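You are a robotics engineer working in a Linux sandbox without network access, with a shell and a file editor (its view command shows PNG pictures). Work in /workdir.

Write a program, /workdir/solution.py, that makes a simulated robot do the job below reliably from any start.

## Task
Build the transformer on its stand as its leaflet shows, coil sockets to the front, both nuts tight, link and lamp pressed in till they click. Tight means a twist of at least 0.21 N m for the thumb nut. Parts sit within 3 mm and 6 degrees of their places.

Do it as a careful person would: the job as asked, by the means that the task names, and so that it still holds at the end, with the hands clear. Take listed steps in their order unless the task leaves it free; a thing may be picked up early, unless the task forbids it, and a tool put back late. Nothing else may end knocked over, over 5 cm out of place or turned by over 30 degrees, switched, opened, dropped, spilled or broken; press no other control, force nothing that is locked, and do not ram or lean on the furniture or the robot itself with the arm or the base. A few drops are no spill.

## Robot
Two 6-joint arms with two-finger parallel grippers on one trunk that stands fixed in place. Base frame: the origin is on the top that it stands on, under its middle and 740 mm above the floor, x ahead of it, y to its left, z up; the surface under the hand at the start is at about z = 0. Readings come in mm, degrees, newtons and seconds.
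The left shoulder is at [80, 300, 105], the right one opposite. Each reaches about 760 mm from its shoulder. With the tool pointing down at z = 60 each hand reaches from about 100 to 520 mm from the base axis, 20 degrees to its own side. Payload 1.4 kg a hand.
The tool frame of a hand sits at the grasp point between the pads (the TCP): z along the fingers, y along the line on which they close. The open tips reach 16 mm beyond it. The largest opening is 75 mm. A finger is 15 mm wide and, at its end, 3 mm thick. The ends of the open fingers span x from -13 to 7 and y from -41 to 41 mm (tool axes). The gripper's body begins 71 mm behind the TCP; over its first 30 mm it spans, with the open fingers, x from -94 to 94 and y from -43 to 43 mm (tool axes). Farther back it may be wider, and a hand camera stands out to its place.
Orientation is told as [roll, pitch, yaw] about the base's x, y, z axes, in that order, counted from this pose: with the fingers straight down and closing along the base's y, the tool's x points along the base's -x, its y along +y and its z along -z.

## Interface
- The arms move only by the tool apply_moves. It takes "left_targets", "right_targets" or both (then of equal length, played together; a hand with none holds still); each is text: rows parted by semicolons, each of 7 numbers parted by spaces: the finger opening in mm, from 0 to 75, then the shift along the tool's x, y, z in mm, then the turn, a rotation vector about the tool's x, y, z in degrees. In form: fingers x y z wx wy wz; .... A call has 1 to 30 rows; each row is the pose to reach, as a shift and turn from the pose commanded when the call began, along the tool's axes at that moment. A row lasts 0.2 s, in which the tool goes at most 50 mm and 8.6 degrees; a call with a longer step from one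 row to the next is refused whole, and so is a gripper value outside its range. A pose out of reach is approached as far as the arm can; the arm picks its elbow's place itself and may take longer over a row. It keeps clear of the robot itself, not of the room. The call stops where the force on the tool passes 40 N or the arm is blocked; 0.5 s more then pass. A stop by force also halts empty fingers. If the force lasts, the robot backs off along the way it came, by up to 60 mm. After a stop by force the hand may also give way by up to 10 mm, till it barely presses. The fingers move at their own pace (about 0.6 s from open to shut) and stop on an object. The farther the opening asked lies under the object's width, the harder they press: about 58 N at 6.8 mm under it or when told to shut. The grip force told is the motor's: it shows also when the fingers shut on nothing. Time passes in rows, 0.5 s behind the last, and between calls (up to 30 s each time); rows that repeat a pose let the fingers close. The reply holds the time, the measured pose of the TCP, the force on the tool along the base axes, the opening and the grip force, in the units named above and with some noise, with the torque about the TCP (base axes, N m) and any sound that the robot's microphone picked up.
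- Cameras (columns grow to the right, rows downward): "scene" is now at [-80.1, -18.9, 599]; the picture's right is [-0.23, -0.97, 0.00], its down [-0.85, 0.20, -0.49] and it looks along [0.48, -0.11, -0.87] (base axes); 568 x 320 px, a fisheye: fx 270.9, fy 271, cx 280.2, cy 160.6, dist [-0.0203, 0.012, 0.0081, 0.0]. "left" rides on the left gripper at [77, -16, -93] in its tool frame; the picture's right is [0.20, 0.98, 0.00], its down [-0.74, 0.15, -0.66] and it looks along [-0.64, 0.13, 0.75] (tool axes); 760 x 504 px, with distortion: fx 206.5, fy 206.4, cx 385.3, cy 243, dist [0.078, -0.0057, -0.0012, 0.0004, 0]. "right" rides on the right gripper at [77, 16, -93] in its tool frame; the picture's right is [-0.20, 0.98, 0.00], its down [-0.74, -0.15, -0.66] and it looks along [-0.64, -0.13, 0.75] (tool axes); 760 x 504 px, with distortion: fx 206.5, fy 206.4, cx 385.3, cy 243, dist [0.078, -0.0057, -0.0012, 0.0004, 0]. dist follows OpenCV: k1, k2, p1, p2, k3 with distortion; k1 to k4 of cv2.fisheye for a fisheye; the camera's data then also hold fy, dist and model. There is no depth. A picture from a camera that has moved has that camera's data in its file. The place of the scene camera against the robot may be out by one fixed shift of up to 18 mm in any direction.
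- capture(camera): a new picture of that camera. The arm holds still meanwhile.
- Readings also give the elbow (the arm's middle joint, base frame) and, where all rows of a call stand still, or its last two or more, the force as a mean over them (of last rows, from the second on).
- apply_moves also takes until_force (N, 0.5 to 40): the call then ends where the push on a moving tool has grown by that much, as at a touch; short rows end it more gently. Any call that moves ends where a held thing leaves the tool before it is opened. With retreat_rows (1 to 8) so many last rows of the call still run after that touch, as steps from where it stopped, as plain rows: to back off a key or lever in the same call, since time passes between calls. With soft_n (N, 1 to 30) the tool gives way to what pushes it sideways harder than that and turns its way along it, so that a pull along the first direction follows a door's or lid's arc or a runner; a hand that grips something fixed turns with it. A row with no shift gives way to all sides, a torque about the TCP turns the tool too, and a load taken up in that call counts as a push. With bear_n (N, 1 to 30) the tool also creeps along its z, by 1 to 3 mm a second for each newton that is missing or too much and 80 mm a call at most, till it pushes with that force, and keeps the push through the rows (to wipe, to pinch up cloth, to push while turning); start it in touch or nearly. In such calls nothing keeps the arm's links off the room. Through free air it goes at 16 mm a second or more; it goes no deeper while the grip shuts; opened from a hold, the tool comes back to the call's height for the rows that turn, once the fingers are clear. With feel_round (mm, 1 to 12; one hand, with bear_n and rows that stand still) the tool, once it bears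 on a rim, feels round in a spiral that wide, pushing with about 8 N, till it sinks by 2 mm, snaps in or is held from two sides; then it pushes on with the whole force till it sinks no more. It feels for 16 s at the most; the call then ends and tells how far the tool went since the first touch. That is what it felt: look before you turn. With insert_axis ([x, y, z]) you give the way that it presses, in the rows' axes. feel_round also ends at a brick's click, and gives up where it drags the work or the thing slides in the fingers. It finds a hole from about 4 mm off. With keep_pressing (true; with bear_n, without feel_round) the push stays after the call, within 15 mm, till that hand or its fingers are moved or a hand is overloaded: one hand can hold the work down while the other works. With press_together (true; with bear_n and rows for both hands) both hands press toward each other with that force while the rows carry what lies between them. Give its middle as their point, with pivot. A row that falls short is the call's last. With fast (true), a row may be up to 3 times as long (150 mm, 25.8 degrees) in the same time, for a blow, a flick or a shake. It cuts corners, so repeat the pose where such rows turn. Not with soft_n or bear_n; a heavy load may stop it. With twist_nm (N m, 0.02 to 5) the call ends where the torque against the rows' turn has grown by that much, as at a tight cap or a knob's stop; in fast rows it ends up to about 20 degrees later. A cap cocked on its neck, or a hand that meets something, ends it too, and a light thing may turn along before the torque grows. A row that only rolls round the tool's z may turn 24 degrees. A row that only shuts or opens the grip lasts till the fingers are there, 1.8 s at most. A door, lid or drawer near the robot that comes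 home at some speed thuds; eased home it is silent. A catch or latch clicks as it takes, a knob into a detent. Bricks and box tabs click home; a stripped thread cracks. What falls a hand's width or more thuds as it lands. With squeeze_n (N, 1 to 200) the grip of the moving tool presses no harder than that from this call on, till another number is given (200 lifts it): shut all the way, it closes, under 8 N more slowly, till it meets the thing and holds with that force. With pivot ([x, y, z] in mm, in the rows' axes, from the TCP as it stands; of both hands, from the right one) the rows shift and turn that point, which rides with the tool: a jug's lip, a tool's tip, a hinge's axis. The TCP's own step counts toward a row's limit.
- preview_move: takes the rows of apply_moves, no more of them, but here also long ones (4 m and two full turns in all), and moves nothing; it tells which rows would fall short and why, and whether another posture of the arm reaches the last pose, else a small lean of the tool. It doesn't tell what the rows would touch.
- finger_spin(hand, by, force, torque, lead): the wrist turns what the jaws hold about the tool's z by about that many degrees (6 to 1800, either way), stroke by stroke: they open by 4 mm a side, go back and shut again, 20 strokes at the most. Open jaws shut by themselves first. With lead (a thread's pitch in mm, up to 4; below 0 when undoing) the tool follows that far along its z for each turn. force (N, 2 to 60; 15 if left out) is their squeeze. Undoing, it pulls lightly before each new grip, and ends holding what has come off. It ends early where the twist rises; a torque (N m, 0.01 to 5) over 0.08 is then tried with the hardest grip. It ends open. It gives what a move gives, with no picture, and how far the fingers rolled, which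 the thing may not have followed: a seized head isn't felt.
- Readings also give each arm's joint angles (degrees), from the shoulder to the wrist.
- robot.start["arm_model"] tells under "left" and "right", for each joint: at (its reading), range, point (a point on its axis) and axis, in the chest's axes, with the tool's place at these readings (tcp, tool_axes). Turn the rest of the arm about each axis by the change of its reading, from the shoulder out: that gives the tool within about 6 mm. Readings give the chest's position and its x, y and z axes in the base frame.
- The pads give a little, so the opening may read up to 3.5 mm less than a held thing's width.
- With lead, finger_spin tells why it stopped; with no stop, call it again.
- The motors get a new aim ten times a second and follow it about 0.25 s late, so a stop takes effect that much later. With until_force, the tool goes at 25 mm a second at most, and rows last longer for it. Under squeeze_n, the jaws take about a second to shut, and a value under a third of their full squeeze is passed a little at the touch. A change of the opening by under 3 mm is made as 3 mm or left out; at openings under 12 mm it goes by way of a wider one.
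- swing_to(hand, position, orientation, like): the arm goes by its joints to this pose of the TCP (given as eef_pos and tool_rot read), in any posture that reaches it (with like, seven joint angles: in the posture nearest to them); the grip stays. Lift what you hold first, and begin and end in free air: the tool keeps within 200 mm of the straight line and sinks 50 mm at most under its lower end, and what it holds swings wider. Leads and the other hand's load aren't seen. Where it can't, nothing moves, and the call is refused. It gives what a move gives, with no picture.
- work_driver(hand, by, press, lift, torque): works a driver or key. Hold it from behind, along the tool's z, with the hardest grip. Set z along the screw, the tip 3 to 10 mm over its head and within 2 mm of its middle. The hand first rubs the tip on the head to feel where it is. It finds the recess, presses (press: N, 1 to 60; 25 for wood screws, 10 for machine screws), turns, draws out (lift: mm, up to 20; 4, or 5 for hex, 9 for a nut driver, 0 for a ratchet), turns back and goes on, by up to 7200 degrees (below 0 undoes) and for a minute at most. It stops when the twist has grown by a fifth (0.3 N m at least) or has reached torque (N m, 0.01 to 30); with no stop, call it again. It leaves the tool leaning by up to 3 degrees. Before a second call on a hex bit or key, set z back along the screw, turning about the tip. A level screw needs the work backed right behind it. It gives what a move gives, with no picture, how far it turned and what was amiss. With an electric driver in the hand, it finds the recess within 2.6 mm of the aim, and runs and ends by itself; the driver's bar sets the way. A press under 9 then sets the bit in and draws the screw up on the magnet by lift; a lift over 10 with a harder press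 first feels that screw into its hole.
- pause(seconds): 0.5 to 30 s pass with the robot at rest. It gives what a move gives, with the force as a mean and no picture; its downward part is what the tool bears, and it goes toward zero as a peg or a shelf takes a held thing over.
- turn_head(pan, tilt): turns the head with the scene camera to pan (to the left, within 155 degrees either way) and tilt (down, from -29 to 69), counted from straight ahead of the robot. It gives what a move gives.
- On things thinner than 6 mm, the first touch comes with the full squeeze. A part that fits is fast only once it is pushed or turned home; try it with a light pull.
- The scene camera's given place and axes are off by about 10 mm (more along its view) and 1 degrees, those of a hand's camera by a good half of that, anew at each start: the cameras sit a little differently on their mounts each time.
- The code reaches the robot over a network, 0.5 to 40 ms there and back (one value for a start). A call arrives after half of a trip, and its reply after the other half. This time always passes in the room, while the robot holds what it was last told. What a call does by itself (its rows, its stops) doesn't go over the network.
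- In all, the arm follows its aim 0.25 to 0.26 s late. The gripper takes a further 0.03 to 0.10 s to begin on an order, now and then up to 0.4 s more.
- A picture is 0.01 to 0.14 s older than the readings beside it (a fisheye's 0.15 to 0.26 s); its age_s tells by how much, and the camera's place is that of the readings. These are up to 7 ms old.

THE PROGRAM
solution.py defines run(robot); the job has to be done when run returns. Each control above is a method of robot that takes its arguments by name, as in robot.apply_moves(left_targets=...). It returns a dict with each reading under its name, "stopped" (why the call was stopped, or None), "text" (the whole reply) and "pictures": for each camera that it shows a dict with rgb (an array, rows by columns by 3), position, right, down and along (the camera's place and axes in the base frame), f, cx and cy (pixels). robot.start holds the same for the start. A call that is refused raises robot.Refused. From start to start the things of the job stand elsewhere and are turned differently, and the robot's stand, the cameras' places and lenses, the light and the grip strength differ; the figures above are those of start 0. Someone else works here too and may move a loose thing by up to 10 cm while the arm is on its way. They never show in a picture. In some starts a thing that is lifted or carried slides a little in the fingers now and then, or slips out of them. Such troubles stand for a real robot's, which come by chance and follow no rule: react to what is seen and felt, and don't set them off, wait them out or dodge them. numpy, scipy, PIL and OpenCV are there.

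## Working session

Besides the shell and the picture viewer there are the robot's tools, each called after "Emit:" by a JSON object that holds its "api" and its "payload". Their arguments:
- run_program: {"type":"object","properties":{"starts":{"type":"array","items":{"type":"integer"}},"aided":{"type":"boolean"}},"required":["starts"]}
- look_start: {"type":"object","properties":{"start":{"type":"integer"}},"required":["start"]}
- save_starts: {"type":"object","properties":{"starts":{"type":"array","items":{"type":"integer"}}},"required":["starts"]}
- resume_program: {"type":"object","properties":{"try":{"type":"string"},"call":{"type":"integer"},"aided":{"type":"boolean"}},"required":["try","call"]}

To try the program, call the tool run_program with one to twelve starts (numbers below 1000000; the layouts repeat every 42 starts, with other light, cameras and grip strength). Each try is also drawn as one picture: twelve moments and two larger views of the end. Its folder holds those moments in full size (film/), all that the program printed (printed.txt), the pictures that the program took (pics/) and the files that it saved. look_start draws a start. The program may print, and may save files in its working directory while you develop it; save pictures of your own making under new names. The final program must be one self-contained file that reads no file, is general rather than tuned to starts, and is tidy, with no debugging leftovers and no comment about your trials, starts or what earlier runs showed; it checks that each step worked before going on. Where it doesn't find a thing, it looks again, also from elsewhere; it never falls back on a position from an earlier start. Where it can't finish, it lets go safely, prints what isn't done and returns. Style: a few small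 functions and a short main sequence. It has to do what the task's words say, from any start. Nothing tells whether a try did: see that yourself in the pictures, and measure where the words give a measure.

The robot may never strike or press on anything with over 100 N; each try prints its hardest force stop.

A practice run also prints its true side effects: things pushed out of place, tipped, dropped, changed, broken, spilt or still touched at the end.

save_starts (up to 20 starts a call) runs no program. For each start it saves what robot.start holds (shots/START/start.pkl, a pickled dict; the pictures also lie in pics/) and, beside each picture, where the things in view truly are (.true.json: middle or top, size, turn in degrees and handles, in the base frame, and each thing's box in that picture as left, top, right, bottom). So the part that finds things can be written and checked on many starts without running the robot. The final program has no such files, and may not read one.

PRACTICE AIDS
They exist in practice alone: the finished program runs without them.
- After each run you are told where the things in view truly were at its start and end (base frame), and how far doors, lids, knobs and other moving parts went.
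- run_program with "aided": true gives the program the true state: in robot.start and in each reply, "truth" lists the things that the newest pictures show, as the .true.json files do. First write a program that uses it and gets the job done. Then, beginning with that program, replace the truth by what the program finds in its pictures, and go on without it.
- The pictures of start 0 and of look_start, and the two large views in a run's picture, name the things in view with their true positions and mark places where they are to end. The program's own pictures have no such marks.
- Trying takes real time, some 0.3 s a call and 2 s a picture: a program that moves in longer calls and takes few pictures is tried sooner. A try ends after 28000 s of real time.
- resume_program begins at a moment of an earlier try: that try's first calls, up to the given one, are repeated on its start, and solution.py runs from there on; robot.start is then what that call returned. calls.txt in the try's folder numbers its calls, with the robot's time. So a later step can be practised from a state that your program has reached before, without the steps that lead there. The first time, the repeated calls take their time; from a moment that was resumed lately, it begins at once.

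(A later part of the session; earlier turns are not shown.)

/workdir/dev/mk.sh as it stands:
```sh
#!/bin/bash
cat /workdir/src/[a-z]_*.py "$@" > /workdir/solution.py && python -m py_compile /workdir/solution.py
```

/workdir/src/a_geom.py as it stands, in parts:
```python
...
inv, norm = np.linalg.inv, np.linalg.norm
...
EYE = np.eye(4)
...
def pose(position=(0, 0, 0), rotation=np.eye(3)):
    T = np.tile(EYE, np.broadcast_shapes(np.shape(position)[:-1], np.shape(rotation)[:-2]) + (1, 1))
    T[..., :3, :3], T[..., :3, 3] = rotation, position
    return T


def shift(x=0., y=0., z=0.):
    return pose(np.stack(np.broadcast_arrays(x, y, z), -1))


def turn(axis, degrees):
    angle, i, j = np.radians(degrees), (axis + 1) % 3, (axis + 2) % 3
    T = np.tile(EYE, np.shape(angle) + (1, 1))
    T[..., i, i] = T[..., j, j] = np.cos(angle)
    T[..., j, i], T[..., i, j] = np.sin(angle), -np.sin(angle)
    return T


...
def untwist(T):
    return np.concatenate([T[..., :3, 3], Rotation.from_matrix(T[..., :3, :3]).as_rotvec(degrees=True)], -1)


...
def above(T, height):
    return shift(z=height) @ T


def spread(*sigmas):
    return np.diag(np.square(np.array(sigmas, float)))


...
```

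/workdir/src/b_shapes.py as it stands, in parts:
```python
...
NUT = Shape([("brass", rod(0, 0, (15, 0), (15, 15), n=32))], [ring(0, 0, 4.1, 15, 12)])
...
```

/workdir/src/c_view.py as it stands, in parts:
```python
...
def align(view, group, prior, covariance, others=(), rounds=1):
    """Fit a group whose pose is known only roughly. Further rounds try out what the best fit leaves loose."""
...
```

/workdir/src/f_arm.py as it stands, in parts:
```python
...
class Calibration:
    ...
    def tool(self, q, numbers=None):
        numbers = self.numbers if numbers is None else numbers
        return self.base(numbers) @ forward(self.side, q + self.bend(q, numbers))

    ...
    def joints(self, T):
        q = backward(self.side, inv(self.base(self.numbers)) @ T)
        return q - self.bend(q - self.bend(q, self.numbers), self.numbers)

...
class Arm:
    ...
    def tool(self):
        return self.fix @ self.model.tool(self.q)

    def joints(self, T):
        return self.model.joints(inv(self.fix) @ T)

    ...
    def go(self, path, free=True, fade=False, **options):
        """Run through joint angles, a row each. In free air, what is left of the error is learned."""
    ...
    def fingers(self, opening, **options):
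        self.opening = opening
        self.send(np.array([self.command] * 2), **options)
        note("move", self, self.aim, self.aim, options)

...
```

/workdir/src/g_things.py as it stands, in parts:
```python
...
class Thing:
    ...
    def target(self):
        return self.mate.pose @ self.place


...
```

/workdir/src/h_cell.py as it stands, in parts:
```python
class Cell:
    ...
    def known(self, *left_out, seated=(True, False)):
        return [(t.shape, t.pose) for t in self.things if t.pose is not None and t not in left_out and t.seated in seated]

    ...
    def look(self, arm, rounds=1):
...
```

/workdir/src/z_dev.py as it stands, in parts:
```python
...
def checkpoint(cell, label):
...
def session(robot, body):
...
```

```bash
cd /workdir; cat src/h_cell.py src/i_plan.py src/j_skills.py src/z_dev.py; cat dev/x_aided.py dev/x1.py dev/x4.py
```

```text
class Cell:
    """What is known about the bench, and the two arms that work on it."""

    def __init__(self, robot):
        self.robot, self.stand, self.holder = robot, Thing("stand", STAND), Thing("holder", HOLDER)
        self.parts = parts_list(self.stand)
        self.things = [self.stand, self.holder] + self.parts
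        self.arms = {side: Arm(robot, side) for side in ("right", "left")}
        self.ground, self.bench, self.views = robot_ground(dict.fromkeys(self.arms, EYE)), {}, []
        self.litter = self.bare = np.zeros(MAP_SIZE, np.uint8)
        self.stand.pose, self.stand.seated = self.find_stand(), True
        self.ground = np.maximum(self.ground, boards(self.litter + 1, self.stand.pose[X, 3] + 170) - 40)

    def find_stand(self):
        picture = self.robot.start["pictures"]["scene"]
        for pan in (-15, -45, 20, None):
            view = View(picture, given_pose(picture))
            view.table = bench_colour(view)
            rating, T = search([view], STAND, UPRIGHT, [], np.array([330, 0]), (200, 500), self.ground, np.arange(-45, 46, 5), 8)
            if rating > .2:
                return shift(*T[:2, 3]) @ turn(Z, untwist(T)[5])
            if pan is not None:
                self.robot.turn_head(pan=pan, tilt=58)
                picture = self.robot.capture(camera="scene")["pictures"]["scene"]
        raise Failed("the stand is nowhere in sight")

    def known(self, *left_out, seated=(True, False)):
        return [(t.shape, t.pose) for t in self.things if t.pose is not None and t not in left_out and t.seated in seated]

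    def terrain(self, *left_out, floor=0):
        return Terrain(np.maximum(self.ground, floor), self.known(*left_out), self.litter)

    def look(self, arm, rounds=1):
        view, stand = arm.capture(), self.stand.pose
        view.table = self.bench[arm.side] = self.bench[arm.side] if arm.side in self.bench else bench_colour(view)
        if arm.held:
            arm.see_grip(view)
        doubt = arm.model.doubt(arm.q) * (6 if arm.held else 2 * rounds)
        view.located = arm.locate(view, self.known(seated=[True]), self.known(seated=[False]), doubt, rounds)
        if not arm.model.sightings:
            rating, T = search([view], STAND, UPRIGHT, [], stand[:3, 3], 130, self.ground, np.arange(-45, 46, 5), 12, 4)
            view.pose = stand @ inv(T) @ view.pose if rating > .15 else view.pose
            view.located = arm.locate(view, self.known(), [], doubt, rounds)
        note("look", arm, view)
        return view

    def track(self, view, thing, slide, spin):
        """Measure anew where a thing is that is known to within so many mm and degrees. Returns whether it was there."""
        others = self.known(thing)
        fit = align(view, [(thing.shape, EYE)], thing.pose, level_spread(thing.pose, slide, spin, slide / 3, .4), others)
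        note("track", thing.name, round(fit.share, 2), round(fit.support), untwist(inv(thing.pose) @ fit.pose))
        if fit.share > .35:
            thing.pose = fit.pose
        return fit.share > .35

    def viewpoints(self, arm, target, terrain):
        """Many raised postures that face the target, with their cameras' poses."""
        bearing = np.degrees(np.arctan2(*(target - SHOULDER[arm.side])[1::-1]))
        q = RNG.uniform([bearing - 50, -45, 35, -40, -30, -105], [bearing + 50, 45, 120, 10, 30, 105], (6000, 6))
        q[:, 3] += 180 - q[:, 1] - q[:, 2]
        tools = arm.model.tool(q)
        keep = np.flatnonzero((joint_room(arm.side, q) > 6) & (tools[:, Z, 3] > 150) & (tools[:, Z, 3] < 260) & (tools[:, X, 3] > 130))[:500]
        keep = keep[terrain.penalty(apply(above(tools[keep], -30), hand_points(OPEN)[::4])) == 0]
        return q[keep], tools[keep] @ arm.model.mount()

    def survey(self, arm, count):
        """Look at the stand and the bench round it from postures that also teach the most about the arm."""
        terrain, middle = self.terrain(floor=75), self.stand.pose[:3, 3]
        q, cameras = self.viewpoints(arm, middle, terrain)
        lens = View(self.robot.start["pictures"][arm.side], EYE, arm.riders())
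        cells = Chart(middle - [40, 0, 0], (240, 360), 30, 0).points.reshape(-1, 3)
        stand, bench = (sight_of(lens, cameras, points) for points in (apply(self.stand.pose, STAND.corners), cells))
        stand = stand.mean(1) ** .5 * (stand > 0).mean(1) ** 3
        unseen, views = np.ones(len(cells)), []
        for _ in range(count):
            lesson = np.linalg.slogdet(arm.model.doubt(q) / Calibration.NOISE.diagonal())[1] if views else 30
            gain = (lesson + 4) * stand + 40 * (bench * unseen).mean(1) * bool(views) - abs(q - arm.q).max(1) / 60
            best = gain.argmax()
            arm.travel(q[best], terrain)
            views.append(self.look(arm, 3))
            unseen, stand[best] = unseen * (1 - .8 * bench[best]), 0
        views = arm.calibrate(views, self.stand.pose)
        if len(views) < 4:
            raise Failed(f"the {arm.side} hand's camera does not find the stand")
        self.views += views

    def map_ground(self):
        bases = {side: arm.model.base(arm.model.numbers) for side, arm in self.arms.items()}
        cluttered, self.bare = clutter(self.views, self.known())
        self.ground = np.maximum(robot_ground(bases), boards(cluttered, self.stand.pose[X, 3] + 150))
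        self.litter = cv2.dilate(cv2.morphologyEx(cluttered, cv2.MORPH_OPEN, disc(8)), disc(6))

    def park(self, arm):
        goal = np.array([60. if arm.side == "left" else -60, -10, 85, 78, 0, 0])
        if abs(arm.q - goal).max() > 5:
            arm.travel(goal, self.terrain())

    def travel(self, arm, tool):
        for other in self.arms.values():
            if other is not arm:
                self.park(other)
        arm.travel(arm.model.joints(tool), self.terrain())


def sight_of(lens, cameras, points):
    """How well each camera pose would show each point, from 0 to 1."""
    local = apply(inv(cameras), points)
    return lens.shows(local)[1] * np.minimum(1, 300 ** 2 * cameras[:, None, Z, 3] / norm(local, axis=-1) ** 3)


# ---------------------------------------------------------------- choosing a hand and a grip

LIFT, STANDOFF, STROKE = 45., 12., 80.


def effort(arm, thing, stages, grips, terrain):
    """Cost of holding a thing by each grip (columns) through each series of poses (rows), the last of them in free air."""
    tools = stages[:, None] @ grips[:, None]
    cost = np.where(tools[:, :, 0, Z, Z] < -.15, 10 * (1 + tools[:, :, 0, Z, Z]), np.inf)
    ok = np.isfinite(cost)
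    room = joint_room(arm.side, arm.model.joints(tools[ok])).min(-1)
    cost[ok] += np.where(room > 2, 25 * np.exp(-room.clip(0) / 8), np.inf)
    ok, hand = np.isfinite(cost), hand_points(thing.width + CLEARANCE).astype(np.float32)
    cost[ok] += np.concatenate([terrain.penalty(apply(np.float32(part[:, :-1]), hand)).max(-1, initial=0)
                                for part in np.array_split(tools[ok], 1 + ok.sum() // 100)])
    return np.where(cost < 1000, cost, np.inf)


def lifted(poses):
    return np.stack([poses, above(poses, LIFT)], 1)


def arrival(thing):
    """The poses that a thing goes through at its place."""
    target = thing.target()
    if thing.shape is NUT:
        stages = [above(target, thing.entry) @ turn(Z, -angle) for angle in (0, STROKE / 2, STROKE)]
    else:
        stages = [target]
    return np.array(stages + [above(target, thing.entry + STANDOFF)]) @ thing.turns[:, None]


def free_spots(cell, thing, terrain, count=120):
    """Poses in which the thing could be put down on a bare part of the bench."""
    n = 20 * count
    places = RNG.uniform((140, -380), (450, 200), (n, 2))
    spots = shift(*places.T) @ turn(Z, RNG.uniform(0, 360, n)) @ np.array(thing.rests)[RNG.integers(len(thing.rests), size=n)]
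    points = apply(above(spots, 1.1), np.vstack(thing.shape.skins)[::3])
    return spots[(terrain.penalty(points) == 0) & (cell.bare.ravel()[cells_of(points)].mean(1) > .9)][:count]


def plan(cell, thing):
    """An arm, a grip, and None or a spot to put the thing down on for a new grip. May turn the thing's pose into an equal one."""
    terrain, arms, options = cell.terrain(thing), list(cell.arms.values()), []
    picks = [effort(arm, thing, lifted(thing.pose @ thing.turns), thing.grips, terrain) + thing.slight for arm in arms]
    puts = [effort(arm, thing, arrival(thing), thing.grips, terrain) for arm in arms]
    for arm, pick, put in zip(arms, picks, puts):
        cost = pick.min(0) + put.min(0)
        k = cost.argmin()
        options.append((cost[k], arm, thing.turns[pick[:, k].argmin()], thing.turns[put[:, k].argmin()], thing.grips[k], None))
    if min(option[0] for option in options) > 55:
        spots = free_spots(cell, thing, terrain)
        onward = np.min([via(arm, thing, spots, put.min(0) + thing.slight, terrain)[0] for arm, put in zip(arms, puts)], 0)
        for arm, pick in zip(arms, picks):
            cost, grip = via(arm, thing, spots, pick.min(0), terrain)
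            cost = cost + np.minimum(onward, 500)
            k = grip[cost.argmin()]
            options.append((cost.min(), arm, thing.turns[pick[:, k].argmin()], EYE, thing.grips[k], spots[cost.argmin()]))
    cost, arm, first, last, grip, spot = min(options, key=lambda option: option[0])
    note("plan", thing.name, [round(o[0]) if np.isfinite(o[0]) else -1 for o in options], arm.side, (last @ grip)[:3, 1:].T.ravel(), None if spot is None else spot[:2, 3])
    if not np.isfinite(cost):
        raise Failed(f"no grip on the {thing.name} is within reach")
    thing.pose = thing.pose @ first @ inv(last)
    return arm, last @ grip, spot


def via(arm, thing, spots, costs, terrain):
    """For each spot, the cost and number of the best grip there, given the grips' costs elsewhere."""
    good = np.argsort(costs)[:40]
    total = effort(arm, thing, lifted(spots), thing.grips[good], terrain) + costs[good]
    return total.min(1), good[total.argmin(1)]


# ---------------------------------------------------------------- picking and placing

def pick(cell, arm, thing, grip):
    arm.opening = thing.width + CLEARANCE
    cell.travel(arm, above(thing.pose @ grip, LIFT))
    cell.track(cell.look(arm), thing, 3, 3)
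    arm.settle(above(thing.pose @ grip, 22), 2)
    cell.track(cell.look(arm), thing, 1.5, 1.5)
    arm.settle(above(thing.pose @ grip, 1.5))
    arm.settle(thing.pose @ grip, .8)
    grip = inv(thing.pose) @ arm.tool()
    arm.fingers(0)
    note("width", arm.width)
    if not -4.5 < arm.width - thing.width < 2:
        raise Failed(f"the fingers missed the {thing.name}")
    arm.held, arm.grip, thing.pose = thing, grip, None
    arm.load, arm.lever = 9.81 * thing.mass, apply(inv(grip), thing.shape.middle[None])[0]
    arm.go(arm.line(above(arm.tool(), LIFT), 9))
    cell.look(arm)


def line_up(cell, arm, height):
    """Bring the held thing to that height over its place, as the camera sees it."""
    thing = arm.held
    for k in range(4):
        view = cell.look(arm)
        if thing.mate is not cell.stand:
            cell.track(view, thing.mate, .5, .5)
        goal, ends = above(thing.target(), height) @ arm.grip, apply(inv(arm.grip), box([0], pm(thing.span), [0]))
        miss = apply(arm.tool(), ends) - apply(goal, ends)
        note("miss", miss.ravel())
        if k and norm(miss * [1, 1, .5], axis=1).max() < .5:
            return
        arm.settle(goal, .4 if k else 1.5, ends)
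        if k and norm(miss, axis=1).max() < 3:
            return


def lower(arm, goal, push=3.):
    """Go straight down to the goal or onto what is in the way. Returns the height that is left."""
    height = arm.tool()[Z, 3] - goal[Z, 3]
    while height > -push:
        height = max(height - 7, -push)
        arm.go(arm.line(above(goal, height), 4), free=False)
        left = arm.tool()[Z, 3] - goal[Z, 3]
        note("lower", round(height, 1), (arm.tool() - goal)[:3, 3], arm.reply[arm.side + "_contact_force"])
        if left - height > 3.5:
            break
    return left


def let_go(cell, arm):
    thing = arm.held
    arm.aim, arm.way = arm.q, np.zeros(6)
    arm.bear(0.)
    thing.pose, arm.held = arm.tool() @ inv(arm.grip), None
    arm.fingers(thing.width + CLEARANCE)
    arm.go(arm.line(above(arm.tool(), 28)))
    cell.track(cell.look(arm), thing, 1.5, 1.5)


def put_down(cell, arm, spot):
    cell.travel(arm, above(spot, LIFT) @ arm.grip)
    cell.look(arm)
    arm.settle(above(spot, 6) @ arm.grip, 2)
    lower(arm, spot @ arm.grip)
    let_go(cell, arm)


def seat(cell, arm):
    thing = arm.held
    cell.travel(arm, above(thing.target(), thing.entry + STANDOFF) @ arm.grip)
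    for attempt in range(5):
        line_up(cell, arm, thing.entry + 3)
        if lower(arm, thing.target() @ arm.grip) < 2:
            break
        arm.go(arm.line(above(thing.target(), thing.entry + 6) @ arm.grip))
    else:
        raise Failed(f"the {thing.name} does not go into its place")
    let_go(cell, arm)
    note("seated", thing.name, attempt, untwist(inv(thing.target()) @ thing.pose))
    thing.seated = True


def fetch(cell, thing):
    """Returns the arm that holds the thing by a grip that suits its place."""
    for _ in range(4):
        arm, grip, spot = plan(cell, thing)
        pick(cell, arm, thing, grip)
        if spot is None:
            return arm
        put_down(cell, arm, spot)
    raise Failed(f"no grip on the {thing.name} suits its place")


# ---- development only
import pickle, time, io, os, traceback
np.set_printoptions(precision=2, suppress=True, linewidth=170)
LOG, TEXT, LOUD = [], [], {"plan", "seated", "!"}
def note(kind, *a):
    if kind == "move":
        arm, want, cmd, options = a
        LOG.append((kind, arm.side, want, cmd, arm.q, arm.sag, arm.way, arm.tool(), options, {k: v for k, v in arm.reply.items() if k not in ("pictures", "truth")}, arm.load))
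        t = arm.reply["text"]
        extra = [l for l in t.split("\n") if not l.startswith(("left_", "right_", "clock", "chest", "head", "left joints", "right joints"))]
        if extra: note("!", extra)
    elif kind == "look":
        arm, view = a
        LOG.append((kind, arm.side, view.picture, view.pose, view.table, arm.q, arm.width, arm.model.mount(), view.located, view.fit.share, view.fit.support,
                    (arm.held.name, arm.grip) if arm.held else None, [(t.name, t.pose) for t in CELL[0].things if t.pose is not None] if CELL else []))
        TEXT.append(f"look {sum(l[0] == 'look' for l in LOG) - 1} {arm.side} {view.fit.share:.2f} {view.fit.support:.0f} fix {(arm.tool() - arm.model.tool(arm.q))[:3, 3]}")
    else:
        LOG.append((kind,) + a)
        TEXT.append(" ".join(str(x) for x in (kind,) + a))
        if kind in LOUD: print(TEXT[-1])
CELL = []
class Counted:
    def __init__(self, robot): self._r, self.n, self.start, self.Refused, self.truth = robot, 0, robot.start, robot.Refused, {}
    def __getattr__(self, name):
        f = getattr(self._r, name)
        def call(**k):
            self.n += 1
            r = f(**k); self.last = r
            return r
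        return call
def checkpoint(cell, label):
    shapes = {id(v): k for k, v in globals().items() if isinstance(v, Shape)}
    class P(pickle.Pickler):
        def persistent_id(self, o):
            if isinstance(o, type) and globals().get(o.__name__) is o and o.__module__ == Cell.__module__: return ("class", o.__name__)
            if o is cell.robot: return ("robot",)
            if isinstance(o, Thing): return ("thing", o.name)
            if isinstance(o, Shape) and id(o) in shapes: return ("class", shapes[id(o)])
            if isinstance(o, View): return ("view", o.picture, o.pose, o.riders, o.table)
    state = {t.name: {k: v for k, v in t.__dict__.items() if k in ("pose", "seated", "done", "doubt")} for t in cell.things}
    d = dict(cell.__dict__)
    for k in ("ground", "litter", "bare"): d[k] = cv2.imencode(".png", np.uint16(d[k] * 10))[1]
    with open(f"ck_{label}.pkl", "wb") as f: P(f).dump((cell.robot.n, state, d, cell.robot.start if "pictures" in cell.robot.start else None))
    print("ck", label, cell.robot.n); TEXT.append(f"ck {label} {cell.robot.n}")
def restore(robot, path):
    stand = Thing("stand", STAND); things = {t.name: t for t in [stand, Thing("holder", HOLDER)] + parts_list(stand)}
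    class U(pickle.Unpickler):
        def persistent_load(self, p):
            if p[0] == "class": return globals()[p[1]]
            if p[0] == "robot": return robot
            if p[0] == "thing": return things[p[1]]
            v = View(p[1], p[2], p[3]); v.table = p[4]; return v
    robot.n, state, d, robot.start = U(open(path, "rb")).load()
    for k, v in state.items(): things[k].__dict__.update(v)
    cell = Cell.__new__(Cell); cell.__dict__.update(d)
    for a in cell.arms.values(): a.__dict__.setdefault("lever", np.zeros(3))
    for k in ("ground", "litter", "bare"): setattr(cell, k, (cv2.imdecode(d[k], -1) / 10).astype(np.float32 if k == "ground" else np.uint8))
    return cell
def truth_pose(x):
    n = x['name']; c = x.get('centre'); y = x.get('yaw', 0)
    kind = [k for k in ('core', 'coil', 'yoke', 'bar', 'nut', 'link', 'lamp', 'holder') if k in n.split()]
    if not kind: return None
    kind = kind[0]; T = pose(c) @ turn(2, y - 90)
    if kind == 'coil': return n.split()[0], pose((c[0], c[1], c[2] - 23)) @ turn(2, y + 90) @ shift(10.5, 0, 0)
    if x['tilt'] > 45: T = T @ turn(1, 90)
    T = T @ shift(0, 0, -x['size'][2] / 2)
    if kind == 'nut': T[2, 3] -= .5
    return kind, T
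def session(robot, body):
    resumed = robot.start["clock"] > 1; robot = Counted(robot)
    try:
        if resumed: CELL.append(restore(robot, open("/workdir/dev/resume.txt").read().strip()))
        body(robot, CELL[0] if resumed else None)
    except Exception:
        print(traceback.format_exc()[-400:])
    finally:
        pickle.dump(LOG, open('log.pkl', 'wb')); open("notes.txt", "w").write("\n".join(TEXT))
def from_truth(cell):
    seen = {}
    for x in cell.robot.start["truth"] + cell.robot.seen:
        p = truth_pose(x)
        if p: seen[p[0], tuple(x['centre'])] = p
    ys = np.array([-70, -120, -170, -270]); S = cell.stand.pose
    true = shift(335.5 if S[0, 3] > 305 else 286, ys[abs(ys - S[1, 3]).argmin()]); 
    W = cell.arms["right"].model.base(cell.arms["right"].model.numbers)
    for kind, T in seen.values():
        t = next(t for t in cell.things if kind in t.name.split() and t.pose is None)
        guess = W @ T
        near = best_views(cell.views, guess[:3, 3], cell.known())
        fits = [Fit(near, [(t.shape, EYE)], g, g, level_spread(g, 8, 5), cell.known(), (12, 8, 5, 3, 2, 2)) for g in (guess, S @ inv(true) @ T)]
        f = max(fits, key=lambda f: f.share); t.pose = f.pose
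        note("init", t.name, round(f.share, 2), (f.pose - S @ inv(true) @ T)[:3, 3])
def start_up(robot):
    robot.seen = []
    cell = Cell(robot); CELL.append(cell)
    cap = robot._r.capture
    def capture(**k):
        robot.n += 1; r = cap(**k); robot.seen += r.get("truth", []); return r
    robot.capture = capture
    for side, n in (("left", 7), ("right", 8)):
        cell.survey(cell.arms[side], n); cell.park(cell.arms[side])
        print(np.array([l[9] for l in LOG if l[0] == "look" and l[1] == side]))
    from_truth(cell); cell.map_ground(); checkpoint(cell, "survey")
    return cell
def body(robot, cell):
    cell = cell or start_up(robot)
    for thing in cell.parts[:5]:
        if not thing.seated:
            seat(cell, fetch(cell, thing)); checkpoint(cell, thing.name.split()[0])
def run(robot): session(robot, body)
def body(robot, cell):
    nut = cell.parts[5]
    arm = fetch(cell, nut)
    cell.travel(arm, above(nut.target(), nut.entry + STANDOFF) @ arm.grip)
    line_up(cell, arm, nut.entry + 3)
    left = lower(arm, nut.target() @ arm.grip)
    checkpoint(cell, "nuton")
    grip = arm.grip; h = left
    for stroke in range(8):
        for a in (40, 80):
            tools = above(nut.target(), h - 3 * (stroke == 0)) @ turn(Z, -np.linspace(a - 40, a, 7)[1:]) @ grip
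            arm.go(arm.joints(tools), free=False)
            d = untwist(inv(nut.target() @ turn(Z, -a)) @ arm.tool() @ inv(grip))
            note("turn", stroke, a, d, arm.reply["right_contact_force"], arm.reply["right_ft_torque"], [x for x in arm.reply.get("truth", []) if "nut" in x["name"]][:0])
        arm.fingers(38)
        arm.go(arm.joints(above(nut.target(), h) @ turn(Z, -np.linspace(80, 0, 12)[1:]) @ grip), free=False)
        arm.held = None
        if stroke == 0: nut.pose = above(nut.target(), h)
        cell.track(cell.look(arm), nut, 2, .1); note("nut", untwist(inv(nut.target()) @ nut.pose))
        arm.fingers(0)
    arm.fingers(40); arm.go(arm.line(above(arm.tool(), 15))); checkpoint(cell, "nut8")
def run(robot): session(robot, body)
```

```bash
cd /workdir; cat dev/u7.py; cat dev/lib.py dev/v6.py; tail -40 runs/014_start36/notes.txt
```

```text
from lib import *
def note(*a): pass
import lib; lib.note=note
def replay(run):
    L=[l for l in log_of(run) if l[0]=='look']; s=int(run.split('start')[1])
    class R: start=load(s%42)
    c=Cell(R); c.stand=[l for l in log_of(run) if l[0]=='end'][0][1]
    for side,a in c.arms.items():
        vs=[]
        for l in L:
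            if l[1]==side:
                R.capture=lambda camera:{'pictures':{camera:l[2]}}; a.q=l[5]; vs.append(c.look(a,3))
        first=np.array([v.fit.share for v in vs]); vs=a.calibrate(vs,c.stand); c.views+=vs
        print(' ',side,first,np.array([v.fit.share for v in vs]),a.model.numbers[[0,1,2,3,4,5,12,13,14]].round(1))
    W=c.stand@inv(true_stand(s))
    return c,[(k,W@T) for k,T in truth(s%42)]
for run in sys.argv[1:]:
    print(run); t0=time.time(); c,tr=replay(run); V=c.views; S=c.stand
    pickle.dump(([(v.picture,v.pose,v.table) for v in V],),open('/dev/null','wb'))
    c.map_ground(); out=[]; E=[]
    for t in c.things:
        rests=[resting(t.shape,r) for r in t.rests]+([resting(t.shape,EYE,5)] if t.name=='link' else []); TRIED.clear()
        r,T=search(V,t.shape,rests,[(STAND,S)]+c.known(),S[:3,3]-[30,0,0],(290,400),c.ground)
        if T is None: print(t.name,'none'); continue
        t.pose=T; key=[k for k in SH if k in t.name.split()][0]
        m=apply(T,t.shape.middle[None])[0]; e=[(apply(G,t.shape.middle[None])[0]-m,G) for k,G in tr if k==key]
        rival=max([x[0] for x in TRIED if norm(x[1]-m)>25]+[0])
        if not e: out.append(f'{key} {r:.2f}/{rival:.2f} ?'); continue
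        d,G=min(e,key=lambda e:norm(e[0])); a=(np.degrees(np.arctan2(*G[1::-1,1])-np.arctan2(*T[1::-1,1]))+180)%360-180
        a=0 if key=='nut' else a if key in('red','blue','lamp') or key=='link' and m[2]<10 else (a+90)%180-90
        out.append(f'{key} {r:.2f}/{rival:.2f}'+(f' BAD {d.round()} {a:.0f}' if norm(d)>3 or abs(a)>3 else '')); E.append(norm(d))
    print('  ',', '.join(out),round(np.median(E),1),round(time.time()-t0))
import glob,pickle,json,sys,time
for _f in sorted(glob.glob('/workdir/src/[a-y]_*.py')): exec(compile(open(_f).read(),_f,'exec'))
np.set_printoptions(precision=2,suppress=True,linewidth=170)
def load(s): return pickle.load(open(f'/workdir/shots/{s}/start.pkl','rb'))
def truth_pose(x):
    n=x['name']; c=x['centre']; y=x.get('yaw',0)
    kind=[k for k in('core','coil','yoke','bar','nut','link','lamp','holder') if k in n.split()]
    if not kind: return None
    kind=kind[0]; T=pose(c)@turn(2,y-90)
    if kind=='coil': return n.split()[0],pose((c[0],c[1],c[2]-23))@turn(2,y+90)@shift(10.5,0,0)
    if x['tilt']>45: T=T@turn(1,90)
    T=T@shift(0,0,-x['size'][2]/2)
    if kind=='nut': T[2,3]-=.5
    return kind,T
def truth(s):
    out={}
    for f in sorted(glob.glob(f'/workdir/shots/{s}/pics/*.true.json')):
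        for x in json.load(open(f))['things']:
            p=truth_pose(x)
            if p: out[(p[0],tuple(x['centre']))]=p
    return list(out.values())
SH=dict(core=CORE,yoke=YOKE,bar=BAR,nut=NUT,link=LINK,lamp=LAMP,holder=HOLDER,red=coil_shape('red'),blue=coil_shape('blue'),stand=STAND)
def draw(view,items,scale=1,gam=.7,flip=False):
    im=cv2.resize((255*(view.picture['rgb']/255.)**gam).astype(np.uint8),None,fx=scale,fy=scale,interpolation=cv2.INTER_CUBIC)
    for m,T in items:
        for u in view.edges(m,T,[b for b in items if b[1] is not T])[1]:
            x,y=((u+.5)*scale-.5).round().astype(int); im[y,x]=(0,255,0)
    return im[::-1,::-1].copy() if flip else im
def sheet(ims,cols,name='s'):
    ims=list(ims); h=max(i.shape[0] for i in ims); w=max(i.shape[1] for i in ims)
    ims=[np.pad(i,((0,h-i.shape[0]),(0,w-i.shape[1]),(0,0))) for i in ims]
    while len(ims)%cols: ims.append(ims[0]*0)
    cv2.imwrite(f'/workdir/pics/{name}.png',np.vstack([np.hstack(ims[i:i+cols]) for i in range(0,len(ims),cols)])[...,::-1])
STANDS=pickle.load(open('/workdir/dev/stands.pkl','rb'))
def true_stand(s):
    p=STANDS[s%42][:2,3]; return shift(round((p[0]-335.5)/50)*50+335.5,round((p[1]+70)/50)*50-70,0)
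def log_of(run): return pickle.load(open(f'/workdir/runs/{run}/log.pkl','rb'))
def view_of(l):
    hand=inv(l[7]); r=[(FINGER_SHAPE, hand @ np.diag([1, s, 1, 1]) @ shift(y=l[6] / 2)) for s in pm(1)] + [(PALM_SHAPE, hand)]
    v=View(l[2],l[3],r); v.table=l[4]; v.side=l[1]; return v
def survey_of(run):
    L=log_of(run); end=[l for l in L if l[0]=='end'][0]; V=[view_of(l) for l in L if l[0]=='look' and l[8]]
    for v,p in zip(V,end[3]): v.pose=p
    s=int(run.split('start')[1]); W=end[1]@inv(true_stand(s))
    return V,end[1],[(k,W@T) for k,T in truth(s%42)],end
from lib import *
import lib
OUT=[]
def note(*a): OUT.append(a)
lib.note=note
for s in map(int,sys.argv[1:]):
    class R: start=load(s)
    Cell.find_stand=lambda self: true_stand(s)
    c=Cell(R); c.bare=c.bare+1
    c.ground=np.maximum(robot_ground(dict.fromkeys(c.arms,EYE)),boards(((np.arange(1050)[:,None]-250>c.stand.pose[0,3]+189)&(np.arange(1800)-900>c.stand.pose[1,3]-170)).astype(np.uint8),c.stand.pose[0,3]+150))
    for k,T in truth(s):
        t=next(t for t in c.things if k in t.name.split() and t.pose is None); t.pose=T
    t0=time.time(); line=[]
    for t in c.parts:
        if t.pose is None: line.append(t.name+' unseen')
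        else:
            try:
                arm,g,spot=plan(c,t); o=OUT[-1]; line.append(f'{t.name.split()[0]} {o[2]} {arm.side[0]}{np.degrees(np.arccos(-g[2,2])):.0f}'+('R' if spot is not None else ''))
            except Failed as e: line.append(f'{t.name} FAIL {OUT[-1][2]}')
        t.pose=t.target(); t.seated=True
    print(s,c.stand.pose[1,3],'; '.join(line),round(time.time()-t0))
turn 0 80 [ 0.55  1.3   7.37  0.75 -0.45  0.51] [-0.8, -2.6, -0.8] [-0.21, 0.18, 0.08] []
look 5 right 0.53 328 fix [ 0.16  0.42 -0.73]
track left nut 0.69 45 [-0.08  0.33  0.06 -0.02 -0.01  0.  ]
nut [-0.08  0.33  7.67 -0.02 -0.01  0.  ]
turn 1 40 [ 0.27  1.24  9.64  0.17 -0.02  0.26] [4.1, 0.3, 1.6] [0.03, 0.03, 0.1] []
turn 1 80 [ 0.12  1.35  9.26  0.52 -0.06  0.17] [-3.7, -5.1, 0.1] [0.17, -0.05, 0.1] []
look 6 right 0.54 324 fix [ 0.36  0.56 -0.61]
track left nut 0.7 46 [-0.17 -0.32 -0.08 -0.02  0.01  0.  ]
nut [-0.25  0.02  7.59 -0.04  0.    0.  ]
turn 2 40 [ 0.73  1.94  9.81  0.49 -0.55  0.24] [4.3, 0.0, 2.7] [0.06, 0.04, 0.11] []
turn 2 80 [ 0.21  2.06  9.62  0.49 -0.23  0.28] [-4.2, -4.7, -0.9] [0.04, -0.09, 0.12] []
look 7 right 0.52 320 fix [ 0.25  0.29 -0.66]
track left nut 0.64 42 [-0.39 -0.31 -0.18 -0.03  0.03  0.  ]
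nut [-0.64 -0.29  7.41 -0.07  0.03  0.  ]
turn 3 40 [ 0.24  0.32  9.47  0.17 -0.31  0.55] [3.3, -0.2, 1.0] [-0.05, 0.08, 0.07] []
turn 3 80 [-0.32  0.46  9.27  0.26 -0.26  0.31] [-1.3, -2.3, -2.6] [-0.09, 0.05, 0.07] []
look 8 right 0.54 327 fix [ 0.08  0.38 -0.57]
track left nut 0.69 45 [-0.13 -0.34 -0.08 -0.03  0.02  0.  ]
nut [-0.77 -0.64  7.33 -0.1   0.05  0.  ]
turn 4 40 [ 0.34  1.15  9.62  0.35 -0.4  -0.06] [1.5, -1.3, 1.2] [0.1, 0.02, 0.12] []
turn 4 80 [ 0.07  1.    9.52  0.19 -0.19  0.1 ] [-4.4, -5.8, -1.5] [0.27, -0.17, 0.12] []
look 9 right 0.53 320 fix [ 0.09  0.42 -0.15]
track left nut 0.64 42 [-0.13 -0.05 -0.14 -0.04  0.03  0.  ]
nut [-0.9  -0.68  7.19 -0.14  0.07  0.  ]
turn 5 40 [ 0.54  1.44 10.46  0.47 -0.45  0.14] [4.4, 0.4, 4.0] [0.02, 0.15, 0.11] []
turn 5 80 [ 0.26  1.35 10.27  0.42 -0.19  0.04] [-3.0, -4.5, 0.3] [0.12, -0.09, 0.1] []
look 10 right 0.53 323 fix [ 0.07  0.26 -0.24]
track left nut 0.65 43 [-0.29 -0.26 -0.07 -0.02 -0.   -0.  ]
nut [-1.19 -0.94  7.13 -0.15  0.07  0.  ]
turn 6 40 [ 0.97  1.81  9.69  0.54 -0.31  0.41] [1.2, -0.5, 0.7] [-0.07, -0.15, 0.1] []
turn 6 80 [ 0.53  1.54  9.77  0.55 -0.2   0.17] [-2.3, -3.4, -1.6] [0.04, 0.04, 0.11] []
look 11 right 0.53 323 fix [ 0.2   0.13 -0.31]
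track left nut 0.64 42 [-0.08 -0.06 -0.16 -0.03  0.02  0.  ]
nut [-1.27 -1.01  6.97 -0.19  0.09  0.  ]
turn 7 40 [ 0.7   0.99  9.25  0.23 -0.26  0.44] [3.7, 1.5, 1.8] [-0.02, 0.07, 0.09] []
turn 7 80 [ 0.45  1.16  9.06  0.47 -0.15  0.35] [-2.5, -2.6, -0.1] [-0.17, 0.11, 0.06] []
look 12 right 0.53 317 fix [ 0.11  0.14 -0.36]
track left nut 0.68 45 [-0.16 -0.34 -0.19 -0.04  0.04  0.  ]
nut [-1.43 -1.35  6.78 -0.23  0.13  0.  ]
ck nut8 265
```

View /workdir/start0/pics/000_scene.png

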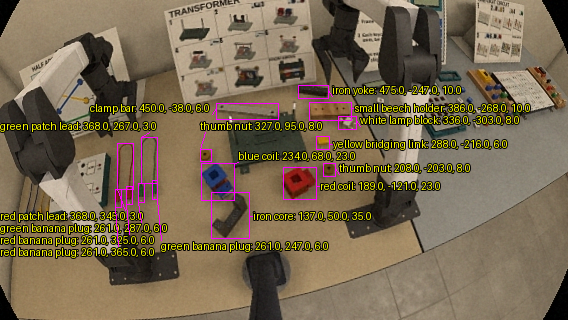

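```bash
cd /workdir; cat > dev/x5.py <<'E'
def body(robot, cell):
    nut = cell.parts[5]; arm = cell.arms["right"]
    grip = arm.grip; h = 7.6; arm.held = None; arm.load = 0
    nut.pose = above(nut.target(), h)
    tight = 0
    for stroke in range(45):
        arm.go(arm.joints(above(nut.target(), h) @ turn(Z, -np.linspace(0, 80, 13)[1:]) @ grip), free=False)
        d = untwist(inv(nut.target() @ turn(Z, -80)) @ arm.tool() @ inv(grip))
        r = arm.reply
        h = max(1, h - .2)
        arm.fingers(40)
        arm.go(arm.joints(above(nut.target(), h) @ turn(Z, -np.linspace(80, 0, 12)[1:]) @ grip), free=False)
        tr = ""
        if stroke % 4 == 0 or d[5] > 1.5:
            view = cell.look(arm)
            tr = [(x["centre"], x["yaw"]) for x in robot.last.get("truth", []) if "nut" in x["name"] and x["centre"][2] > 100]
            f = align(view, [(NUT, EYE)], nut.pose, spread(.2, .2, 2, .1, .1, .1), cell.known(nut))
            nut.pose = nut.target() @ shift(z=untwist(inv(nut.target()) @ f.pose)[2]); tr = (tr, round(f.share, 2), round(nut.pose[2, 3] - nut.target()[2, 3], 2))
            h = tr[2] + 1.5
        print(stroke, d[[2, 5]], r["right_ft_torque"][2], r["right_grip_force"], r["right_width"], tr)
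        tight += d[5] > 1.5
        if tight == 3: break
        arm.fingers(0, squeeze_n=12)
    checkpoint(cell, "tight")
def run(robot): session(robot, body)
E
dev/mk.sh dev/x5.py; echo /workdir/runs/014_start36/ck_nuton.pkl > dev/resume.txt; ls runs/014_start36
```

```text
calls.txt
ck_nut8.pkl
ck_nuton.pkl
film
film.png
log.pkl
notes.txt
pics
printed.txt
solution.py
```

Emit:
{"api": "resume_program", "payload": {"try": "014_start36", "call": 215, "aided": true}}

```text
start 36: the program ran to its end; ended at 790 s after 192 calls; force stops 0; side effects: tf nut is still touched; picture: runs/015_start36/film.png
truly, at the start (base frame, mm): iron core middle [414.0, -4.0, 35.0], turned -175.0 degrees; red coil middle [187.0, -333.0, 23.0], turned -77.0 degrees; blue coil middle [257.0, -53.0, 23.0], turned 84.0 degrees; iron yoke middle [474.0, -418.0, 10.0], turned -140.0 degrees; clamp bar middle [473.0, -188.0, 6.0], turned -100.0 degrees; thumb nut middle [357.0, -123.0, 8.0], turned 96.0 degrees; thumb nut middle [279.0, -455.0, 8.0], turned 153.0 degrees; yellow bridging link middle [348.0, -440.0, 24.0], turned -77.0 degrees; white lamp block middle [95.0, -445.0, 8.0], turned -151.0 degrees; five keycap middle [235.0, -641.0, 7.0], turned -114.0 degrees; three keycap middle [234.0, -694.0, 7.0], turned -67.0 degrees; minus keycap middle [288.0, -638.0, 7.0], turned -70.0 degrees; equals keycap middle [288.0, -696.0, 7.0], turned -62.0 degrees; seven keycap middle [337.0, -638.0, 7.0], turned -69.0 degrees; red patch lead middle [368.0, 145.0, 3.0]; six keycap middle [338.0, -696.0, 7.0], turned -94.0 degrees
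truly, at the end (base frame, mm): iron core middle [335.0, -270.0, 51.0], turned 90.0 degrees; red coil middle [325.0, -235.0, 59.0], turned -90.0 degrees; blue coil middle [324.0, -305.0, 59.0], turned -90.0 degrees; iron yoke middle [335.0, -272.0, 96.0], turned -90.0 degrees; clamp bar middle [335.0, -270.0, 117.0], turned -90.0 degrees; thumb nut middle [335.0, -194.0, 123.0], turned 35.0 degrees; thumb nut middle [279.0, -455.0, 8.0], turned 153.0 degrees; yellow bridging link middle [348.0, -440.0, 24.0], turned -77.0 degrees; white lamp block middle [95.0, -445.0, 8.0], turned -151.0 degrees; green banana plug middle [261.0, 47.0, 6.0], turned -90.0 degrees; green patch lead middle [368.0, 67.0, 3.0]; small beech holder middle [355.0, -470.0, 10.0], turned -77.0 degrees; transformer leaflet middle [633.0, -269.0, 133.0], turned -90.0 degrees; green banana plug middle [261.0, 87.0, 6.0], turned -90.0 degrees; red banana plug middle [261.0, 125.0, 6.0], turned -90.0 degrees; red patch lead middle [368.0, 145.0, 3.0]
0 [7.35 0.32] 0.09 53.6 28.8 ([([335.0, -194.0, 133.0], 70.0)], np.float64(0.66), np.float64(7.7))
1 [8.42 0.35] 0.09 7.8 27.6 
2 [9.26 0.08] 0.09 14.4 28.8 
3 [9.16 0.14] 0.09 9.4 29.5 
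4 [9.37 0.02] 0.08 9.1 29.3 ([([335.0, -194.0, 132.0], 124.0)], np.float64(0.59), np.float64(6.64))
5 [8.84 0.32] 0.12 10.2 27.6 
6 [8.77 0.15] 0.06 7.2 29.0 
7 [7.84 0.23] 0.09 8.2 29.5 
8 [8.34 0.02] 0.11 7.7 29.0 ([([335.0, -194.0, 130.0], 170.0)], np.float64(0.62), np.float64(5.57))
9 [7.59 0.31] 0.14 11.5 27.6 
10 [7.23 0.3 ] 0.12 8.0 28.8 
11 [6.9  0.31] 0.1 8.8 29.5 
12 [6.99 0.41] 0.08 10.3 27.6 ([([335.0, -194.0, 129.0], -132.0)], np.float64(0.65), np.float64(4.47))
13 [6.35 0.5 ] 0.11 7.4 29.0 
14 [5.15 0.3 ] 0.07 8.4 29.8 
15 [ 6.83 -0.08] 0.09 12.8 28.6 
16 [ 5.04 -0.04] 0.09 14.3 27.6 ([([335.0, -194.0, 128.0], -88.0)], np.float64(0.69), np.float64(3.39))
17 [6.14 0.34] 0.1 14.4 28.6 
18 [4.71 0.12] 0.07 9.6 29.5 
19 [4.24 0.28] 0.12 9.2 29.3 
20 [4.63 0.24] 0.07 12.4 27.6 ([([335.0, -194.0, 127.0], -42.0)], np.float64(0.63), np.float64(2.29))
21 [3.52 0.31] 0.05 7.6 28.8 
22 [ 3.51 -0.08] 0.12 8.4 29.5 
23 [3.4  0.12] 0.08 8.1 29.0 
24 [3.41 0.06] 0.06 13.4 27.6 ([([335.0, -194.0, 126.0], 2.0)], np.float64(0.64), np.float64(1.33))
25 [1.84 0.22] 0.09 7.6 28.8 
26 [1.36 0.5 ] 0.05 14.5 29.3 
27 [1.94 0.26] 0.1 13.1 28.8 
28 [1.52 0.27] 0.11 12.6 27.6 ([([335.0, -194.0, 125.0], 48.0)], np.float64(0.62), np.float64(0.05))
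29 [0.79 0.56] 0.09 6.9 29.0 
30 [0.68 0.21] 0.07 14.2 29.3 
31 [-0.26  0.32] 0.09 15.8 27.6 
32 [0.26 0.13] 0.13 13.6 28.8 ([([335.0, -194.0, 124.0], 102.0)], np.float64(0.69), np.float64(-1.41))
33 [0.56 0.43] 0.12 10.0 29.5 
34 [0.43 0.24] 0.14 9.5 27.6 
35 [0.17 0.68] 0.1 14.7 28.8 
36 [1.06 0.66] 0.18 7.2 27.6 ([([335.0, -194.0, 123.0], -176.0)], np.float64(0.73), np.float64(-2.43))
37 [-0.12  0.85] 0.23 10.3 27.6 
38 [0.86 1.06] 0.25 14.5 28.6 
39 [0.53 0.94] 0.23 12.7 29.0 
40 [0.67 1.31] 0.25 10.4 28.3 ([([335.0, -194.0, 123.0], 56.0)], np.float64(0.65), np.float64(-2.55))
41 [-0.34  0.76] 0.17 10.2 27.8 
42 [0.87 0.23] 0.11 10.3 29.3 
43 [0.37 0.53] 0.14 13.0 29.0 
44 [0.36 0.49] 0.1 11.8 29.3 ([([335.0, -194.0, 123.0], 35.0)], np.float64(0.72), np.float64(-2.62))
ck tight 407
```

View /workdir/runs/015_start36/film.png

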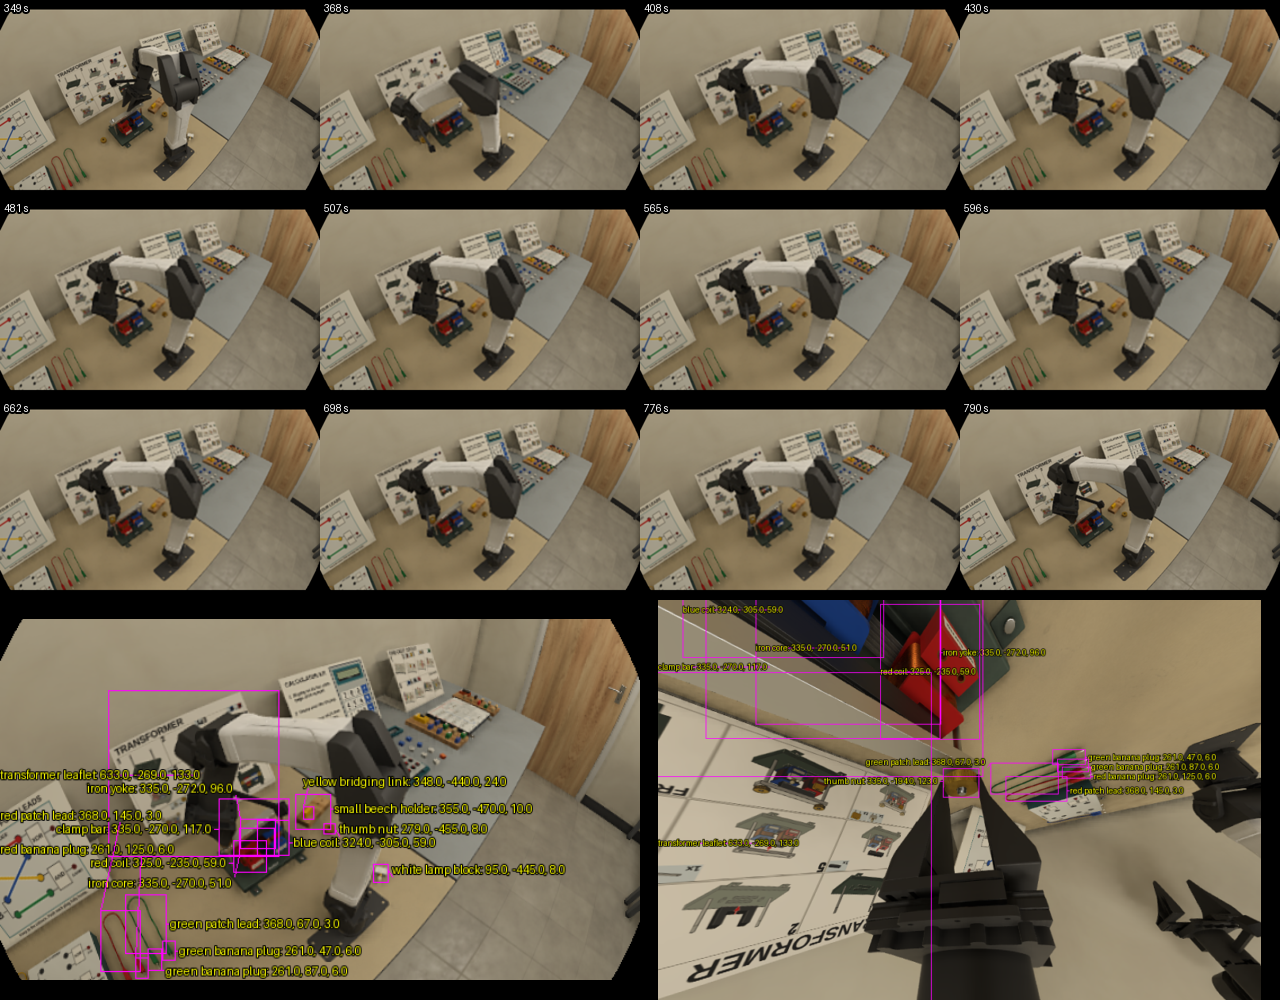

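```bash
cd /workdir; ls runs/015_start36/pics runs/015_start36/film | head -50; tail -5 runs/015_start36/calls.txt | cut -c1-300
```

```text
runs/015_start36/film:
00_349s.png
01_368s.png
02_408s.png
03_430s.png
04_481s.png
05_507s.png
06_565s.png
07_596s.png
08_662s.png
09_698s.png
10_776s.png
11_790s.png

runs/015_start36/pics:
255_right.json
255_right.png
274_right.json
274_right.png
292_right.json
292_right.png
311_right.json
311_right.png
329_right.json
329_right.png
347_right.json
347_right.png
365_right.json
365_right.png
383_right.json
383_right.png
401_right.json
401_right.png
419_right.json
419_right.png
437_right.json
437_right.png
455_right.json
455_right.png
403 784.6 s apply_moves
404 785.5 s apply_moves
405 788.2 s apply_moves
406 788.3 s capture
407 790.2 s apply_moves
```

```bash
cd /workdir; python - <<'E'
import cv2,numpy as np
a=cv2.imread('runs/015_start36/pics/365_right.png');b=cv2.imread('runs/015_start36/pics/455_right.png')
f=lambda a:cv2.resize((255*(a[0:300,0:480]/255.)**.7).astype(np.uint8),None,fx=1.7,fy=1.7,interpolation=cv2.INTER_CUBIC)
cv2.imwrite('pics/s.png',np.hstack([f(a),f(b)]))
E
```

```text
(no output)
```

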